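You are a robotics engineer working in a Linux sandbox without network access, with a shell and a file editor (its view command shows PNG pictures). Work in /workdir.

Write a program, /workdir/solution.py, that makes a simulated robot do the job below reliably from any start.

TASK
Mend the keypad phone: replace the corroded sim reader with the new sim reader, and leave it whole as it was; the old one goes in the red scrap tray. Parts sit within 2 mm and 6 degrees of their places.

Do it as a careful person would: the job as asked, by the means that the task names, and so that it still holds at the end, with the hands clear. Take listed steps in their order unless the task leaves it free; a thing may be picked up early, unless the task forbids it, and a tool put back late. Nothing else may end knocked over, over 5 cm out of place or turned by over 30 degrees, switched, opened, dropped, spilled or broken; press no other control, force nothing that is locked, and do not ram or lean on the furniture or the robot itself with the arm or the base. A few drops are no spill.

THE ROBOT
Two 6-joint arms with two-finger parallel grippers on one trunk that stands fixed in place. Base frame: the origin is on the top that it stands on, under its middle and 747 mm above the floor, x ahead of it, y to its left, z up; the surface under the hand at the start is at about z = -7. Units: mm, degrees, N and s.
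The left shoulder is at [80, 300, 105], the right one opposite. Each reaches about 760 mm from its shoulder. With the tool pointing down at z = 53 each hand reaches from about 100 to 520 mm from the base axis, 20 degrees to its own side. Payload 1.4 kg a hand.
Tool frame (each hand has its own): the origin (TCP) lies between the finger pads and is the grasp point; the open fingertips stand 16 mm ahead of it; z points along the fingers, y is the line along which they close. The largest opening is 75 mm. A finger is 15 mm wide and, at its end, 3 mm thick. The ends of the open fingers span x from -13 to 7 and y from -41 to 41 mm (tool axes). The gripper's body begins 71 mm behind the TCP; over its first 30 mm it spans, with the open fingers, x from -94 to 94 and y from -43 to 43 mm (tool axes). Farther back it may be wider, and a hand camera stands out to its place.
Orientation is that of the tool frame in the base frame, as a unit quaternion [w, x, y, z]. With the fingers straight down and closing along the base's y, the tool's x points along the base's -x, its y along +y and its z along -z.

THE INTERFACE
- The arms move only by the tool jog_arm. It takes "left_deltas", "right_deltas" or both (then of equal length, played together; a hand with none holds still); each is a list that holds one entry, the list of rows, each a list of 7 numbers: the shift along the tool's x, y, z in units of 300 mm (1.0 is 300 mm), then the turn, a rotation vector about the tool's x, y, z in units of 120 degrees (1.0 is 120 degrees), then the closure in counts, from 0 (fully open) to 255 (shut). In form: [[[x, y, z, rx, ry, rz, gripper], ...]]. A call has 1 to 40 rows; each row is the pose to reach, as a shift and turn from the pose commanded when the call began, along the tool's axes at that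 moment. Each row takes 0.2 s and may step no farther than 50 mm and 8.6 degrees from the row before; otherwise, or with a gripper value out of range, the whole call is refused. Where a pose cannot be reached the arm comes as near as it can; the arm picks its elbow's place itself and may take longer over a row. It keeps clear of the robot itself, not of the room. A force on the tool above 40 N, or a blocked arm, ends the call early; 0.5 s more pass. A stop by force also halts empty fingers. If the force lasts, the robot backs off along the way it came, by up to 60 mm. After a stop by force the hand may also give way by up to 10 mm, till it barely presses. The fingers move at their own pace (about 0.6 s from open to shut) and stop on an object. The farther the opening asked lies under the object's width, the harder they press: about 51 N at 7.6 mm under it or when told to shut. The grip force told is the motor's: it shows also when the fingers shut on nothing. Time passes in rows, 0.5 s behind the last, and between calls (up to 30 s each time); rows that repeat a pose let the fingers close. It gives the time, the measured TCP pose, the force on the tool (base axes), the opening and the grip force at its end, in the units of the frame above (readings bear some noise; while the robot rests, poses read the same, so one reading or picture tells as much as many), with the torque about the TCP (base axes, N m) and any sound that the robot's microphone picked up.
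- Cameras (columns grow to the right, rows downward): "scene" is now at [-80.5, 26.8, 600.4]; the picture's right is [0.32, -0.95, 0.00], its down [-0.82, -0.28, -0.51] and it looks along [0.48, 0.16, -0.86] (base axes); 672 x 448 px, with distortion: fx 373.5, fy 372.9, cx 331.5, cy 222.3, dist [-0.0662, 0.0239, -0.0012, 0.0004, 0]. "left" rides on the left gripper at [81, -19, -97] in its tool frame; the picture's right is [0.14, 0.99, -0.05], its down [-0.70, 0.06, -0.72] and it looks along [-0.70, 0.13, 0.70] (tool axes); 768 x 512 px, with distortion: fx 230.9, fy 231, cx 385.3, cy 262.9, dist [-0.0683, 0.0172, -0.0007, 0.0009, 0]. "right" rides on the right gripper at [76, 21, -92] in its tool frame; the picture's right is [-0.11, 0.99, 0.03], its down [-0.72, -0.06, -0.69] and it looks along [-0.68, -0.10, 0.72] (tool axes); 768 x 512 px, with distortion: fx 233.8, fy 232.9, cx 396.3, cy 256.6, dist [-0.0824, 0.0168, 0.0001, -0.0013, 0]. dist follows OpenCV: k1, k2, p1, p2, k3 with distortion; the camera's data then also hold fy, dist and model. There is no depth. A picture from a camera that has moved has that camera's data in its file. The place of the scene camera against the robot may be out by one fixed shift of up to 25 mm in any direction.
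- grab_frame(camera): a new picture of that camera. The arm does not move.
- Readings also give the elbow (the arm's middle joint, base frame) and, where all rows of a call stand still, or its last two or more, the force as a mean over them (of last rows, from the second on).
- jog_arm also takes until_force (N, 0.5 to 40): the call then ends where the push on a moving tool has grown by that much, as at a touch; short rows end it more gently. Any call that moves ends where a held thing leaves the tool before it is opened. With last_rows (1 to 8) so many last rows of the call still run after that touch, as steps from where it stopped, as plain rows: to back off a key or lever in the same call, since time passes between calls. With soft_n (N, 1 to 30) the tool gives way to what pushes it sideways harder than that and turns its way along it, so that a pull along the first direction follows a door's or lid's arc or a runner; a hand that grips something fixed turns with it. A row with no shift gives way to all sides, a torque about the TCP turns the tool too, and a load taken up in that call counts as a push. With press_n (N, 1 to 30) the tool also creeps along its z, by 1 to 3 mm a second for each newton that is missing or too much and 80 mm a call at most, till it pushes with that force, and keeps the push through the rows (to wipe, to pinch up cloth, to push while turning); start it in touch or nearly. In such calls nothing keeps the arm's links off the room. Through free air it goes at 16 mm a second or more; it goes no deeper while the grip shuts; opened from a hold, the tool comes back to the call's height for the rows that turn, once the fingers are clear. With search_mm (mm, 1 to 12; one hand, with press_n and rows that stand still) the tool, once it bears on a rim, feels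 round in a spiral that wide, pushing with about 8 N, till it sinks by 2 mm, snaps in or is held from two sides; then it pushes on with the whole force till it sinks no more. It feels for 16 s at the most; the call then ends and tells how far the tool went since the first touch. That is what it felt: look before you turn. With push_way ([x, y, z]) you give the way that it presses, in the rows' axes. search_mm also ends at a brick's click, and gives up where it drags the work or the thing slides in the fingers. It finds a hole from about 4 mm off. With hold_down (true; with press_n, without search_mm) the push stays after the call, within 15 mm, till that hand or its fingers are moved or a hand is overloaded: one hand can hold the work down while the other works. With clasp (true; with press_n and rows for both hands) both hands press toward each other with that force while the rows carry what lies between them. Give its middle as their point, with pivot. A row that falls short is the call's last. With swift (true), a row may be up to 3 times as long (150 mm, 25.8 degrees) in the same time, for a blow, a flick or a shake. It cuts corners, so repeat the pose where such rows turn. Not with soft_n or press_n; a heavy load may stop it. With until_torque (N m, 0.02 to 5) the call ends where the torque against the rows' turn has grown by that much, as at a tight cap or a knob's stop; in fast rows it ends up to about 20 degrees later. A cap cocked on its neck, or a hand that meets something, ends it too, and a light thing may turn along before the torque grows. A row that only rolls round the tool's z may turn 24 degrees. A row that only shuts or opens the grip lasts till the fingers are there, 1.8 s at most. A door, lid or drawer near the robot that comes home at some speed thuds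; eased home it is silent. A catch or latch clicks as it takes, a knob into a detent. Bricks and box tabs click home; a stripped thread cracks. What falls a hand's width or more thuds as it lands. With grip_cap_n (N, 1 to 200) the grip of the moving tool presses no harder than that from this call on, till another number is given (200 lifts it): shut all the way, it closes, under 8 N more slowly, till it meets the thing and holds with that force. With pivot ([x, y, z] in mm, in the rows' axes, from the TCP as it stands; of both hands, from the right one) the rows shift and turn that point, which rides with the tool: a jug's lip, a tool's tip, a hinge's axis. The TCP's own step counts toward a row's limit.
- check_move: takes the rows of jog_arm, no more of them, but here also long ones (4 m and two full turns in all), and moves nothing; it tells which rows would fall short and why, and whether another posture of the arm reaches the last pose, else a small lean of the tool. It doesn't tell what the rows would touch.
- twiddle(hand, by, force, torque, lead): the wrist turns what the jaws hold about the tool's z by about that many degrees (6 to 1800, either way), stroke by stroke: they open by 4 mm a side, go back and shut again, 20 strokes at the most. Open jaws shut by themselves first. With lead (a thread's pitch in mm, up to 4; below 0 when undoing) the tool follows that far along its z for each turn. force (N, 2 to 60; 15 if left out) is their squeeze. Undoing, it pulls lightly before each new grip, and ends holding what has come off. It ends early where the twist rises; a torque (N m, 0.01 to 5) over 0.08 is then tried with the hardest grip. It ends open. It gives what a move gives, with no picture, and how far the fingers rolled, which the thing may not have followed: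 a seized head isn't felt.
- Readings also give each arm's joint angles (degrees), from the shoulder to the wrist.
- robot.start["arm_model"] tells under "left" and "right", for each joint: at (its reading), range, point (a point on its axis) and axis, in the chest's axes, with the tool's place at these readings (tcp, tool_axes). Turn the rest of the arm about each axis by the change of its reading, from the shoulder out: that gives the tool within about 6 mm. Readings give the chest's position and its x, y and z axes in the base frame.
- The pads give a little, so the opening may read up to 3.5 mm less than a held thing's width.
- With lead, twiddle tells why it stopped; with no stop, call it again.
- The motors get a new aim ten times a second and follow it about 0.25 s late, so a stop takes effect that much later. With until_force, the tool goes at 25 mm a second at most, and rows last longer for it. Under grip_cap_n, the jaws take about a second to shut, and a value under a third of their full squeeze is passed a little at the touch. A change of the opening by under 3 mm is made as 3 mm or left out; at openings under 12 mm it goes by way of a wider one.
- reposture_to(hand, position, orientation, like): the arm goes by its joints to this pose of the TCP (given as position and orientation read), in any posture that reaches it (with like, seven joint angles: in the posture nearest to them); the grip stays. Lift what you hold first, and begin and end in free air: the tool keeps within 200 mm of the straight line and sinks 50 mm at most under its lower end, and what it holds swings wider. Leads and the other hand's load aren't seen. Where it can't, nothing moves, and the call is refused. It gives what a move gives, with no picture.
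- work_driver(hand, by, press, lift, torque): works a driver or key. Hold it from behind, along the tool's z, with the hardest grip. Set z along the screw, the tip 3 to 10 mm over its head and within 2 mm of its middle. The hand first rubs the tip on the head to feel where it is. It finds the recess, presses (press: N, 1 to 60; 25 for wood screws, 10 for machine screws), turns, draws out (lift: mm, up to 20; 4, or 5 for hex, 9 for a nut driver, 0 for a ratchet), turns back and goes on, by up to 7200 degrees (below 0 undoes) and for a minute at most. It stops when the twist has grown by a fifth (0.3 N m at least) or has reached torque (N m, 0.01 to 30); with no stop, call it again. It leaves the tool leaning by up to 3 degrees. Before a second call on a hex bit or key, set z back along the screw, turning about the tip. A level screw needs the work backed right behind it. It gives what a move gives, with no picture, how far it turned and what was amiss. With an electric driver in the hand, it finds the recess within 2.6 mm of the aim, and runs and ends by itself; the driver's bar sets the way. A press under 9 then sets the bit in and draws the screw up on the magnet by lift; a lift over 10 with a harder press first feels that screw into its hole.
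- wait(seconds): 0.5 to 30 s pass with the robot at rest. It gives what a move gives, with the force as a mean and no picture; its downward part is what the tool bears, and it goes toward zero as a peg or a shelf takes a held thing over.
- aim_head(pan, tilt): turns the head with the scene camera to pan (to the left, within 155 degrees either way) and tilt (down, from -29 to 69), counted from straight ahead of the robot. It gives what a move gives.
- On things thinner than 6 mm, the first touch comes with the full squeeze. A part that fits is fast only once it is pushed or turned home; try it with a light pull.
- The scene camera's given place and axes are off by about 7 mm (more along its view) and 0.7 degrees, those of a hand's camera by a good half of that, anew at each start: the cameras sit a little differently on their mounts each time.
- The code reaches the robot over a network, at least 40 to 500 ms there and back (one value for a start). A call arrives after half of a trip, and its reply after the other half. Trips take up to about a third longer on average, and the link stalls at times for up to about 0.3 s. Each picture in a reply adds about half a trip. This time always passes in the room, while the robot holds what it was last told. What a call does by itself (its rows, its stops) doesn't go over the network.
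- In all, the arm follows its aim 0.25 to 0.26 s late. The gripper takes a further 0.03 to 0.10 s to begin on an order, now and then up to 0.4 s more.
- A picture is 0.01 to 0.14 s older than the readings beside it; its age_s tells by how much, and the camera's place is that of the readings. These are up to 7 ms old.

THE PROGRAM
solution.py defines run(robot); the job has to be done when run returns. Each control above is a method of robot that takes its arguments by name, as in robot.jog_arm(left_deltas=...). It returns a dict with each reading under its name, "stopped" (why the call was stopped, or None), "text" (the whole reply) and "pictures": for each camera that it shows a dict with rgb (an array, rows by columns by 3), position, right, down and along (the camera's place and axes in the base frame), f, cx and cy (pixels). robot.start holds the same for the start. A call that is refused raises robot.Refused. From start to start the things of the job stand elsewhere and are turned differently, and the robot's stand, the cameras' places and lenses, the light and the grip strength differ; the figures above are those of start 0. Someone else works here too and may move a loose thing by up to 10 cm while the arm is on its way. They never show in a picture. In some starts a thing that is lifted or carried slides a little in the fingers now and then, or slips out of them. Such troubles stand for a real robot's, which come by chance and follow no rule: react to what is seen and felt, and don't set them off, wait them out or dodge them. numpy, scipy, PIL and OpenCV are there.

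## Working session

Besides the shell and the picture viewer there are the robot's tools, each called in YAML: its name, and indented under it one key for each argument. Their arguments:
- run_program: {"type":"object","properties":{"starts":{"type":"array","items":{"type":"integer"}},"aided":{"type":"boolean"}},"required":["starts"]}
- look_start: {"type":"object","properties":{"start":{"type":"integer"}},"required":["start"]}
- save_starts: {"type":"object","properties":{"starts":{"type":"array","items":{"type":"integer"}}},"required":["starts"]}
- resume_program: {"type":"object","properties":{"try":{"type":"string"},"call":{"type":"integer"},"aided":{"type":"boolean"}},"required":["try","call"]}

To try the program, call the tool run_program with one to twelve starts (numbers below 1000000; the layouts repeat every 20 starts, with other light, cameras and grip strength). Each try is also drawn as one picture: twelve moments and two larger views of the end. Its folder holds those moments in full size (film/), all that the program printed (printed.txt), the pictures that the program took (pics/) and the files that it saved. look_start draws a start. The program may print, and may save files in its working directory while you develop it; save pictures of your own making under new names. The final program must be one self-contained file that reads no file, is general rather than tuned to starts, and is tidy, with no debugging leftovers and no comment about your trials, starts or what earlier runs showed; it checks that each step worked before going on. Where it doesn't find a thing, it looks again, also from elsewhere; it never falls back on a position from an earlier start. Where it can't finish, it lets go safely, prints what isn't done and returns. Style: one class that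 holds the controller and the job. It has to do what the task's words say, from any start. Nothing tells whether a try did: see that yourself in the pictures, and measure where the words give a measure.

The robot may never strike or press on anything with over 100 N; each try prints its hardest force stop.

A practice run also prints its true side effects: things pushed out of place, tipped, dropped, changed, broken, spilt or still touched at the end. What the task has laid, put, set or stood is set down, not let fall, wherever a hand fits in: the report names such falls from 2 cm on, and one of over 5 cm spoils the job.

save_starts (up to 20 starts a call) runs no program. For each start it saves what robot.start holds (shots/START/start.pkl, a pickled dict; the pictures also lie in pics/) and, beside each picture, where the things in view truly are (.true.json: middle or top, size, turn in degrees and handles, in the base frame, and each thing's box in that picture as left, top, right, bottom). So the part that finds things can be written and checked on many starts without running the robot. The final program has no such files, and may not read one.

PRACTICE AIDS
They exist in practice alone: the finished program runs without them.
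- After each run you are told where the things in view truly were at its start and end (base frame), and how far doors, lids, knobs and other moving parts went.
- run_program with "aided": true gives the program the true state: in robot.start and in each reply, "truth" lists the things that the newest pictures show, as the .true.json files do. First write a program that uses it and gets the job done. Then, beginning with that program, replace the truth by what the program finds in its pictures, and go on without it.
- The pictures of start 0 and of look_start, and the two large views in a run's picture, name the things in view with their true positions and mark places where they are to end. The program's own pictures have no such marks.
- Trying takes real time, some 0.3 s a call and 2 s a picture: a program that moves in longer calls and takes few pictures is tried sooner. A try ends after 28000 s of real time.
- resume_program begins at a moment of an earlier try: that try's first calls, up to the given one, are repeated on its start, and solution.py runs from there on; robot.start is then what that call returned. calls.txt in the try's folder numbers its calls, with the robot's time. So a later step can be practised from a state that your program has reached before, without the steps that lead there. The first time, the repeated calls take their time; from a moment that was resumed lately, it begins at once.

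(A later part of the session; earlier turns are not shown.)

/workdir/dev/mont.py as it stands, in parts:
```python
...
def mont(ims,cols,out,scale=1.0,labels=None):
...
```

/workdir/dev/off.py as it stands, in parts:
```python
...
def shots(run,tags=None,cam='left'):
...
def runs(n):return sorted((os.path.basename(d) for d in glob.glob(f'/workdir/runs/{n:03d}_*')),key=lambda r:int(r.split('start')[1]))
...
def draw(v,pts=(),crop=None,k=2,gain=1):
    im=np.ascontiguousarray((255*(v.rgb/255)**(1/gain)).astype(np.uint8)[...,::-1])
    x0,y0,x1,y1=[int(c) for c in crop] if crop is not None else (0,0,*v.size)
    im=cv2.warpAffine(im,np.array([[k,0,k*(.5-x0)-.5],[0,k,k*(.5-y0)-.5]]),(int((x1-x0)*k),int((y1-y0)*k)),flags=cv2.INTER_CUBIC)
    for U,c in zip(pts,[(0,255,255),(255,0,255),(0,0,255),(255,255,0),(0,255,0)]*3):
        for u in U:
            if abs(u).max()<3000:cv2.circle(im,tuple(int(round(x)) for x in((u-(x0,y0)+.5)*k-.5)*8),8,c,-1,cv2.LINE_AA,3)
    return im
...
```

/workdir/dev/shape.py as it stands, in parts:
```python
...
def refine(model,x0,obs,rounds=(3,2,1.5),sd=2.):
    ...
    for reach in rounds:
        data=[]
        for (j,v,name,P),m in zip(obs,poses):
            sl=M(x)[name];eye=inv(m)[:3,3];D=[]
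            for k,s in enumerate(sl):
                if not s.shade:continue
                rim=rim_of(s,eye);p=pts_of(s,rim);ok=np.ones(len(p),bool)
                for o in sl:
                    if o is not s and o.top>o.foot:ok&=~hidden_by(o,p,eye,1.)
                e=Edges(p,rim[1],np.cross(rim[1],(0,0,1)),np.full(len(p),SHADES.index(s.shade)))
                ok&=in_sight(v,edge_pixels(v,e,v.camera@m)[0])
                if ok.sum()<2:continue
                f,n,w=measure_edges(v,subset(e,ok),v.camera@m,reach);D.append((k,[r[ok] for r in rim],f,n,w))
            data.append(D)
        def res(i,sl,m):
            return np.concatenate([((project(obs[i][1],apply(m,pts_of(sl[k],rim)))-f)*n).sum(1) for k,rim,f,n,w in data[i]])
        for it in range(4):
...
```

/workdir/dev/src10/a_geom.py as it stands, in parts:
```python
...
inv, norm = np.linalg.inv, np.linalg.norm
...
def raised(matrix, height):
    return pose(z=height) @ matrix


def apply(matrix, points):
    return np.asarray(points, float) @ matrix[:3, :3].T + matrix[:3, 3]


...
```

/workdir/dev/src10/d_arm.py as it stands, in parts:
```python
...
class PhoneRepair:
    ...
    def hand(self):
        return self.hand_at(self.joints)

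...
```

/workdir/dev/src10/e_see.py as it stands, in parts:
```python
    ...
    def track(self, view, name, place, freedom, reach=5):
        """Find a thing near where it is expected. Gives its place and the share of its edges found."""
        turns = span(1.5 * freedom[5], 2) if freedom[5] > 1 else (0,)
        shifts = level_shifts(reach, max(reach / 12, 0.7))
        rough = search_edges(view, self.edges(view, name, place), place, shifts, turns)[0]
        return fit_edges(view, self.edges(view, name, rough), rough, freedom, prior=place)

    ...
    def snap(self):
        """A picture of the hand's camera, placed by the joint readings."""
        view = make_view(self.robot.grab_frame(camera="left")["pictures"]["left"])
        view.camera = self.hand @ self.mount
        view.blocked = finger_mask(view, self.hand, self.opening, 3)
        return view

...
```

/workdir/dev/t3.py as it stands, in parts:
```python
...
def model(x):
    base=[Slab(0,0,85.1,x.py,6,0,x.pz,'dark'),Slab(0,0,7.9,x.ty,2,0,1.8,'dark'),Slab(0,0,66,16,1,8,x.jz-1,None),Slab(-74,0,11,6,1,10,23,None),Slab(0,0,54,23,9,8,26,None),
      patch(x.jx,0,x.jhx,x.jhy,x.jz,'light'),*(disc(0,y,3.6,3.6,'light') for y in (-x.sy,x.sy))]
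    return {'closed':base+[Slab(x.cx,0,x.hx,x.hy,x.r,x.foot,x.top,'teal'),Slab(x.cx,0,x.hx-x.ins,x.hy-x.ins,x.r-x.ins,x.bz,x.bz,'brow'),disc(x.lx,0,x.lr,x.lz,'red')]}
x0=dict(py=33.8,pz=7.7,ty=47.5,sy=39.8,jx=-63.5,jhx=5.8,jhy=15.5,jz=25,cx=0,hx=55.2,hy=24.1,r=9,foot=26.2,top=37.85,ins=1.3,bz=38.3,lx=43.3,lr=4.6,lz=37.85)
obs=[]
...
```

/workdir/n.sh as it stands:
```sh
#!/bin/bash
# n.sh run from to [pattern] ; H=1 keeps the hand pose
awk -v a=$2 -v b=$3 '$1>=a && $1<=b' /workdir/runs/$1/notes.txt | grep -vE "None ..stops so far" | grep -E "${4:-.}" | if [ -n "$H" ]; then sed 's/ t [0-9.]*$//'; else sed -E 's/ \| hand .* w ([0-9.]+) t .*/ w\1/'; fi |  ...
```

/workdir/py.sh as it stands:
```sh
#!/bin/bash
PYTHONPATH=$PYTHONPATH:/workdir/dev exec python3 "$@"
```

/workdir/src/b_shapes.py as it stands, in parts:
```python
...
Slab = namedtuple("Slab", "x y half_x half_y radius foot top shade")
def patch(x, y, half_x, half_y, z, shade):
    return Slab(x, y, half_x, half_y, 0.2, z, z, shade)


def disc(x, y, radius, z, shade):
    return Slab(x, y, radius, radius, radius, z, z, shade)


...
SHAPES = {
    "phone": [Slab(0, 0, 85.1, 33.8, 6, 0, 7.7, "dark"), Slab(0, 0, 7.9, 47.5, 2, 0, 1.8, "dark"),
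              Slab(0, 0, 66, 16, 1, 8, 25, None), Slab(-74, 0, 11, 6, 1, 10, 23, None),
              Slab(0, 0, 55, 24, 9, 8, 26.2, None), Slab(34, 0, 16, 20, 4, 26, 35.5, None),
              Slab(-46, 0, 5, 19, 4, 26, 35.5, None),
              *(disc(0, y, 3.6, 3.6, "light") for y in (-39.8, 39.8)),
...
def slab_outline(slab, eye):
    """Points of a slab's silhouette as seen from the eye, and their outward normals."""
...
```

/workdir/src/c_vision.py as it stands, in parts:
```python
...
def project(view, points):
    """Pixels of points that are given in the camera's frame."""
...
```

View /workdir/v/a.png

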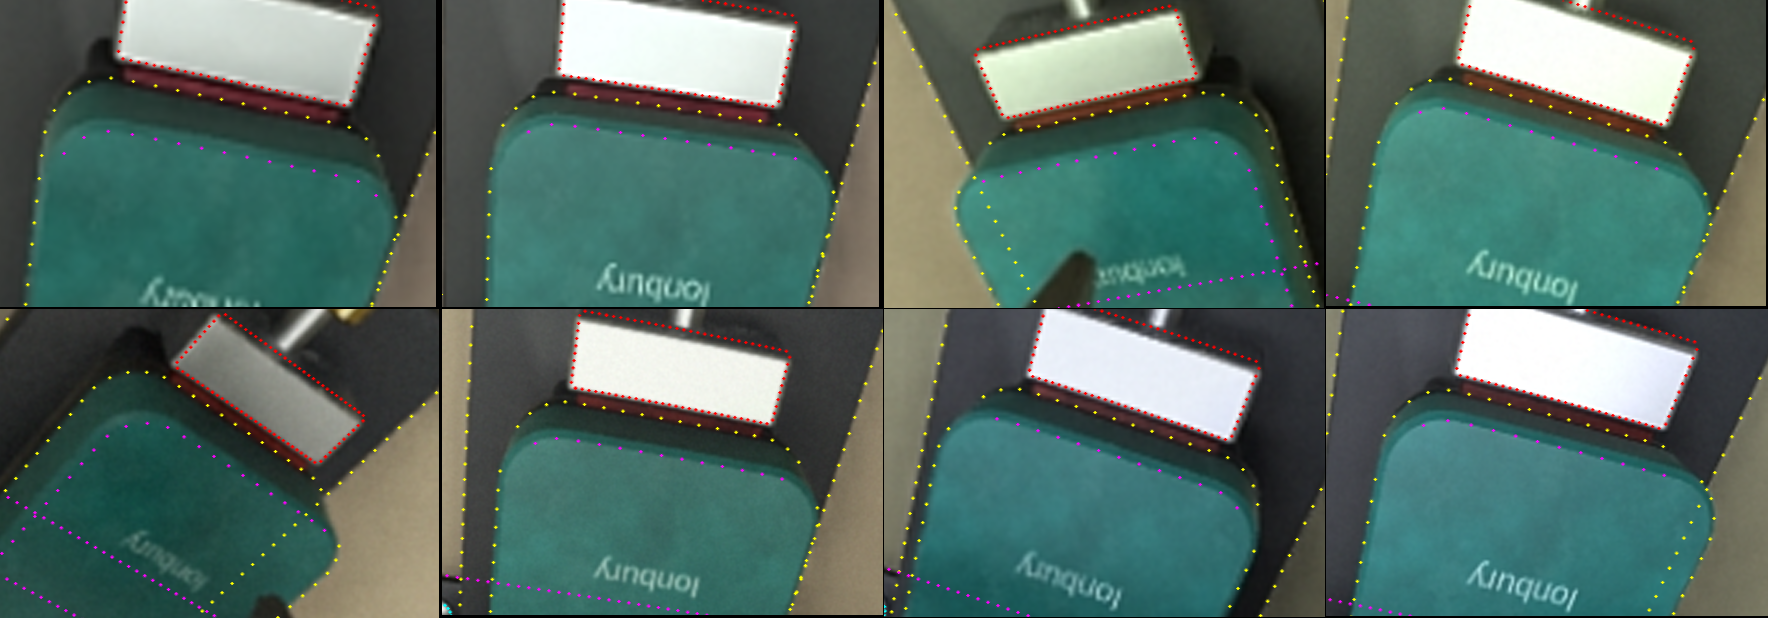

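```bash
cd /workdir && sed -i "s/jx=-63.5,jhx=5.8/jx=-62.2,jhx=4.7/; s/disc(x.lx,0,x.lr,x.lz,'red')/disc(x.lx,0,x.lr,x.lz,'dark'),Slab(x.cx,0,x.hx-x.i2,x.hy-x.i2,x.r,x.top,x.top,'brow')/; s/bz=38.3/i2=0,bz=38.9/; s/^for run in runs(10):refine.*//" dev/t3.py && sed -i 's/ok&=~hidden_by(o,p,eye,1.)/ok\&=~hidden_by(o,p+(0,0,.05),eye,1.)/' dev/shape.py && ./py.sh dev/t3.py | sed -E 's/±[0-9.]+//g; s/closed//g'
cat > dev/t4.py <<'EOF'
from shape import *
def model(x):
    return {'cover':[Slab(0,0,55.35,x.hy,x.r,x.foot,-1,'teal'),Slab(0,0,55.35-x.ins,x.hy-x.ins,x.r-x.ins,x.bz,x.bz,'brow'),Slab(0,0,55.35-x.i2,x.hy-x.i2,x.r,-1,-1,'brow'),disc(x.lx,0,x.lr,x.lz,'dark')],
     'battery':[Slab(0,0,x.bx,16.3,x.br,x.bf,0,'pale'),patch(0,0,x.bx-x.bi,16.3-x.bi,0,'brow'),patch(x.ux,0,x.uhx,x.uhy,x.uz,'blue')]}
x0=dict(hy=24.1,r=9.3,foot=-12.7,ins=1.3,i2=0,bz=0,lx=43.2,lr=4.3,lz=-.4,bx=25.7,br=.6,bf=-4.9,bi=0,ux=21.1,uhx=4.3,uhy=15.7,uz=.2)
obs=[]
SHAPES.update(model(SimpleNamespace(**x0)))
for run in runs(10):
    seen=0
    for j in shots(run):
        for name in ('cover','battery'):
            if name not in j.places or j.held not in (None,name):continue
            p=j.hand@j.in_hand if j.held else j.places[name]
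            if norm(p[:3,3]-j.hand[:3,3])>30 or norm(p[:2,3])<60:continue
            v=j.snap();j.places={};q,sh=j.track(v,name,raised(p,name=='cover'),(5,5,5,3,3,3));print(run[9:],j.i,name,'%.2f'%sh,end='; ')
            obs.append((j,v,name,q))
print()
x,P=refine(model,x0,obs,rounds=(2.5,1.5))
ims=[]
for o,p in list(zip(obs,P))[::3][:10]:
    v=o[1];m=inv(v.camera)@p;eye=inv(m)[:3,3]
    pts=[project(v,apply(m,slab_outline(s,eye)[0])) for s in model(SimpleNamespace(**x))[o[2]] if s.shade]
    a=np.vstack(pts);c=(a.max(0)+a.min(0))/2;h=np.ptp(a,axis=0).max()*.55
    ims.append(draw(v,pts,crop=(c[0]-h*.8,c[1]-h,c[0]+h*.8,c[1]+h),k=210/h,gain=1.3))
mont(ims,5,'/workdir/v/a.png')
EOF
./py.sh dev/t4.py
```

```text
py=33.80 pz=7.58 ty=47.47 sy=39.80 jx=-62.22 jhx=4.82 jhy=15.79 jz=24.61 cx=-0.19 hx=55.32 hy=24.13 r=9.05 foot=26.16 top=37.83 ins=1.20 i2=0.19 bz=38.70 lx=43.05 lr=4.17 lz=38.61
0:0.94/0.18 1:0.96/0.26 5:0.99/0.18 6:0.96/0.29 7:1.00/0.22 8:0.83/0.30 9:0.72/0.25 10:0.72/0.33 11:0.72/0.24
0 63 cover 0.91; 0 70 cover 0.91; 0 102 battery 0.81; 0 109 battery 0.85; 0 306 battery 0.91; 0 318 battery 0.78; 0 326 battery 0.89; 0 328 battery 0.81; 0 330 battery 0.70; 0 457 cover 0.81; 0 467 cover 0.78; 0 476 cover 0.78; 0 482 cover 0.75; 0 484 cover 0.76; 0 486 cover 0.74; 3 63 cover 0.77; 3 74 cover 0.76; 3 142 battery 0.82; 3 148 battery 0.89; 6 56 cover 0.75; 6 62 cover 0.84; 6 97 battery 0.82; 6 104 battery 0.79; 9 58 cover 0.70; 9 66 cover 0.72; 9 167 battery 0.87; 9 171 battery 0.88; 9 325 battery 0.86; 9 338 battery 0.82; 9 343 battery 0.84; 9 345 battery 0.82; 9 347 battery 0.82; 9 485 cover 0.77; 9 492 cover 0.72; 9 500 cover 0.68; 9 502 cover 0.70; 9 504 cover 0.72; 
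hy=24.44±0.04 r=9.06±0.07 foot=-12.12±0.27 ins=1.02±0.09 i2=0.00±0.06 bz=0.11±0.37 lx=42.71±0.20 lr=4.45±0.02 lz=-0.28±0.17 bx=25.34±0.18 br=0.73±1.99 bf=-4.33±0.57 bi=0.20±0.29 ux=21.23±0.19 uhx=3.94±0.04 uhy=15.81±0.05 uz=0.31±0.21
battery0:0.67/0.24 battery1:0.94/0.13 battery2:0.93/0.22 cover0:0.86/0.24 cover1:0.43/0.16 cover2:0.57/0.24 cover3:0.91/0.19
```

View /workdir/v/a.png

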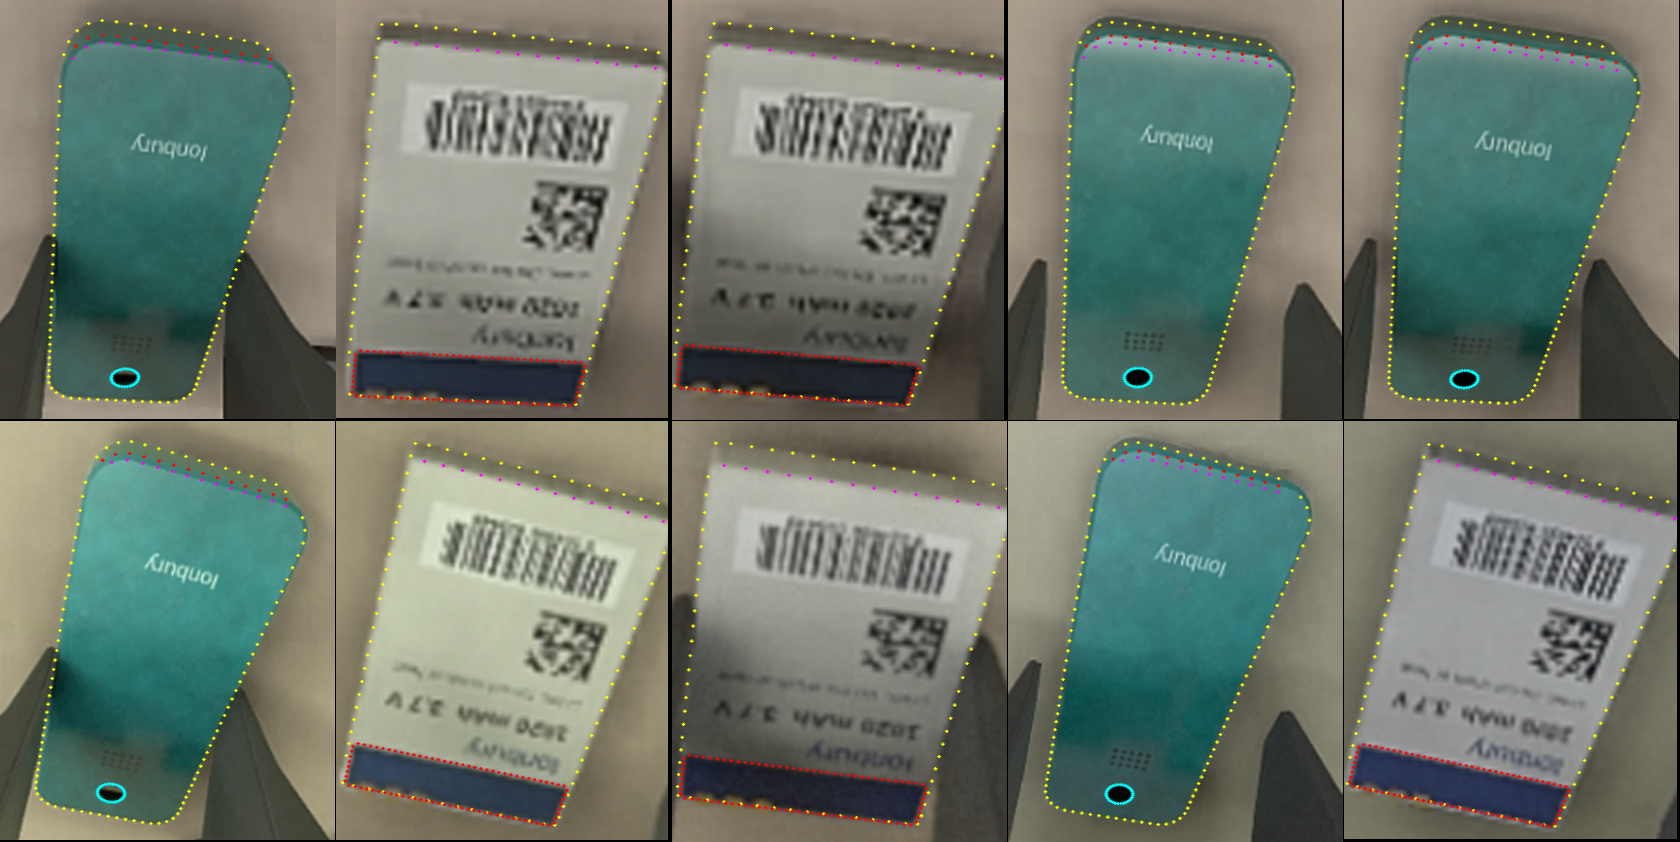

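```bash
cd /workdir && for r in 0 3 6 9; do echo == $r; H=1 ./n.sh 010_start$r 0 230 'phone |top ' | grep -B1 -A1 ' top ' | sed -E 's/ \| hand \[[^]]*\]//' | grep -v '^--' | cut -c1-100; done; grep -h "pop" runs/010_start0/notes.txt | cut -c1-80; cat runs/010_start0/calls.txt | tail -3
```

```text
== 0
39 phone 0.97 [0.18 -0.02 0.26 -0.01 0.20 0.10] F [-2.3, 1.5, 0.1] w 4.20
39 top cover 2.86 [0.64 -0.31 2.86 -0.46 0.04 0.22] F [-2.3, 1.5, 0.1] w 4.20
48 phone 0.96 [-0.24 0.18 0.04 -0.04 -0.04 -0.06] F [-0.9, 1.6, -0.2] w 59.10
84 phone 0.92 [-0.91 -1.90 0.56 -0.08 -0.01 -0.22] F [-4.8, 4.1, 2.6] w 3.40
84 top battery -0.85 [-0.90 -1.59 -0.85 0.17 0.02 -0.33] F [-4.8, 4.1, 2.6] w 3.40
91 phone 0.96 [0.69 1.06 -0.60 -0.01 -0.00 0.01] F [-2.0, 1.2, -1.1] w 43.40
122 phone 0.93 [0.02 0.16 0.05 -0.06 -0.09 0.05] F [-0.9, 0.0, 1.1] w 5.00
122 top old reader 1.98 [0.93 -0.68 1.98 -0.51 -0.44 -0.03] F [-0.9, 0.0, 1.1] w 5.00
130 phone 0.97 [-0.58 -0.44 -0.22 0.00 0.03 -0.22] F [-0.2, 2.0, -1.4] w 30.80
182 phone 0.95 [0.02 0.28 0.28 0.03 -0.05 0.01] F [-3.4, 2.2, 1.4] w 3.90
182 top old reader -0.94 [-0.35 0.03 -0.94 0.16 0.47 -0.31] F [-3.4, 2.2, 1.4] w 3.90
191 phone 0.96 [0.23 -0.28 -0.56 -0.02 0.09 0.11] F [-3.3, 2.7, -1.0] w 30.00
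== 3
40 phone 0.95 [-1.04 0.05 -0.02 0.11 0.25 -0.13] F [-2.0, 2.3, 0.1] w 4.40
40 top cover 4.13 [0.38 -0.49 4.13 -0.73 -0.52 -0.31] F [-2.0, 2.3, 0.1] w 4.40
49 phone 0.94 [0.52 -0.73 -0.28 -0.07 -0.14 0.11] F [-1.0, 1.5, -1.4] w 59.80
89 phone 0.95 [-0.07 -0.41 0.20 -0.08 0.02 -0.06] F [-1.5, 1.5, 1.1] w 4.40
89 top battery 2.99 [-0.81 0.09 2.99 -0.40 -0.22 -0.04] F [-1.5, 1.5, 1.1] w 4.40
96 phone 0.98 [0.12 0.16 -0.70 0.12 0.02 -0.02] F [-0.6, 0.5, -0.9] w 44.20
118 phone 0.94 [0.84 0.48 0.77 -0.04 -0.03 0.03] F [-1.3, 2.8, 3.3] w 3.60
118 top battery 0.51 [0.45 0.74 0.51 -0.21 -0.18 -0.02] F [-1.3, 2.8, 3.3] w 3.60
123 phone 0.97 [-0.24 -0.44 -0.73 -0.08 0.17 -0.03] F [-1.6, 1.2, -1.1] w 43.70
162 phone 0.94 [-0.04 -0.60 0.30 -0.10 -0.07 -0.06] F [-2.5, 3.3, 2.5] w 4.20
162 top old reader 0.80 [0.23 -0.03 0.80 0.26 -0.06 -0.12] F [-2.5, 3.3, 2.5] w 4.20
167 phone 0.97 [0.82 0.01 -0.75 0.00 -0.03 -0.05] F [-0.9, 1.4, -0.4] w 31.20
== 6
37 phone 0.95 [-0.21 -0.34 0.56 0.07 0.14 -0.03] F [-2.5, 0.8, 4.3] w 4.70
37 top cover 1.18 [-0.60 -0.24 1.18 -0.33 0.45 -0.12] F [-2.5, 0.8, 4.3] w 4.70
43 phone 0.90 [-0.16 0.21 -0.35 0.00 -0.01 0.07] F [-0.7, 0.8, -0.6] w 58.50
76 phone 0.95 [-0.51 -0.57 0.04 0.05 0.05 -0.22] F [-3.6, 1.2, 4.7] w 5.50
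76 top battery 0.83 [0.53 -0.96 0.83 -0.07 -0.29 -0.22] F [-3.6, 1.2, 4.7] w 5.50
82 phone 0.95 [-0.14 0.18 -0.75 0.04 0.07 -0.00] F [1.0, 0.7, -0.7] w 43.60
118 phone 0.93 [0.53 -0.27 0.71 -0.02 -0.12 0.01] F [-2.4, 0.5, 4.6] w 4.00
118 top old reader 0.60 [0.41 -0.74 0.60 0.17 0.47 0.02] F [-2.4, 0.5, 4.6] w 4.00
126 phone 0.94 [0.16 0.04 -0.88 -0.02 0.02 0.03] F [-0.3, -0.4, 0.9] w 30.20
153 phone 0.95 [-0.16 0.47 1.14 0.01 -0.05 0.07] F [-3.3, 0.8, 3.9] w 3.90
153 top old reader 0.08 [-0.94 0.86 0.08 0.64 4.16 0.09] F [-3.3, 0.8, 3.9] w 3.90
159 phone 0.95 [0.42 0.09 -1.00 0.08 0.03 0.07] F [0.1, -0.9, -0.2] w 29.90
186 phone 0.92 [0.10 0.59 0.93 0.11 0.00 0.11] F [-3.3, 1.0, 4.7] w 3.40
186 top old reader -0.06 [-0.46 1.03 -0.06 1.09 5.56 -0.36] F [-3.3, 1.0, 4.7] w 3.40
193 phone 0.95 [-0.01 -0.11 -0.90 -0.05 -0.00 -0.05] F [0.5, -0.9, -0.3] w 30.40
== 9
33 phone 0.95 [-0.36 -0.41 0.66 -0.03 -0.06 -0.02] F [-5.8, 6.7, 2.1] w 3.90
33 top cover 1.10 [0.53 -0.25 1.10 -0.05 0.01 -0.11] F [-5.8, 6.7, 2.1] w 3.90
42 phone 0.94 [0.14 0.37 -0.43 0.07 0.10 0.09] F [0.7, -1.3, 0.7] w 58.50
80 phone 0.94 [1.05 0.43 -0.26 -0.05 0.04 0.16] F [-3.9, 4.2, -2.8] w 4.40
80 top battery 4.33 [1.37 -0.37 4.33 -1.34 -0.27 0.15] F [-3.9, 4.2, -2.8] w 4.40
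89 phone 0.96 [-0.39 -0.19 -0.04 -0.01 -0.02 0.01] F [-5.6, 6.5, -2.3] w 43.40
133 phone 0.94 [-1.53 -0.48 0.28 -0.06 0.05 -0.24] F [0.9, -0.3, 2.9] w 4.40
133 top battery 0.13 [-1.74 0.16 0.13 -0.11 0.22 -0.22] F [0.9, -0.3, 2.9] w 4.40
142 phone 0.95 [0.24 -0.37 -0.14 0.01 -0.11 0.09] F [3.5, -3.3, 0.1] w 43.40
188 phone 0.93 [-0.93 -0.45 0.45 -0.10 0.04 -0.15] F [-2.4, 2.6, 0.4] w 5.20
188 top old reader 0.11 [-0.90 0.71 0.11 -0.20 0.50 -0.01] F [-2.4, 2.6, 0.4] w 5.20
197 phone 0.95 [-0.22 -0.53 -0.50 0.02 -0.06 -0.01] F [-2.1, 1.9, -0.8] w 30.40
58 ! pick/pull None ['heard: pop']
96 ! pick/pull None ['heard: pop']
451 ! fit/rise/glide None ['heard: pop']
539 773.9 s jog_arm
540 774.0 s grab_frame
541 776.3 s jog_arm
```

```bash
cd /workdir && diff -r src dev/src10
```

```text
diff -r src/b_shapes.py dev/src10/b_shapes.py
91,94c91,93
<     facing = ((eye[:2] - points) * normals).sum(1)
<     shown = (facing > 0.12 * eye[2]) | (slab.shade != "brow")
<     return (np.c_[points, np.where(facing > 0, slab.foot, slab.top)][shown],
<             np.c_[normals, np.zeros(len(normals))][shown])
---
>     facing = ((eye[:2] - points) * normals).sum(1) > 0
>     return (np.c_[points, np.where(facing, slab.foot, slab.top)],
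>             np.c_[normals, np.zeros(len(normals))])
diff -r src/c_vision.py dev/src10/c_vision.py
4c4
< SHADES = ["light", "brow", "dark", "teal", "red", "blue", "gold", "pale"]
---
> SHADES = ["light", "dark", "teal", "red", "blue", "gold", "pale"]
13c13
<     layers = [light, light, -light, (green + blue) / 2 - red, red - green, blue - red, red - blue, 2 * blue - red]
---
>     layers = [light, -light, (green + blue) / 2 - red, red - green, blue - red, red - blue, 2 * blue - red]
78c78
<     slope = np.select([edges.shades[:, None] < 2, edges.shades[:, None] == 2],
---
>     slope = np.select([edges.shades[:, None] == 0, edges.shades[:, None] == 1],
```

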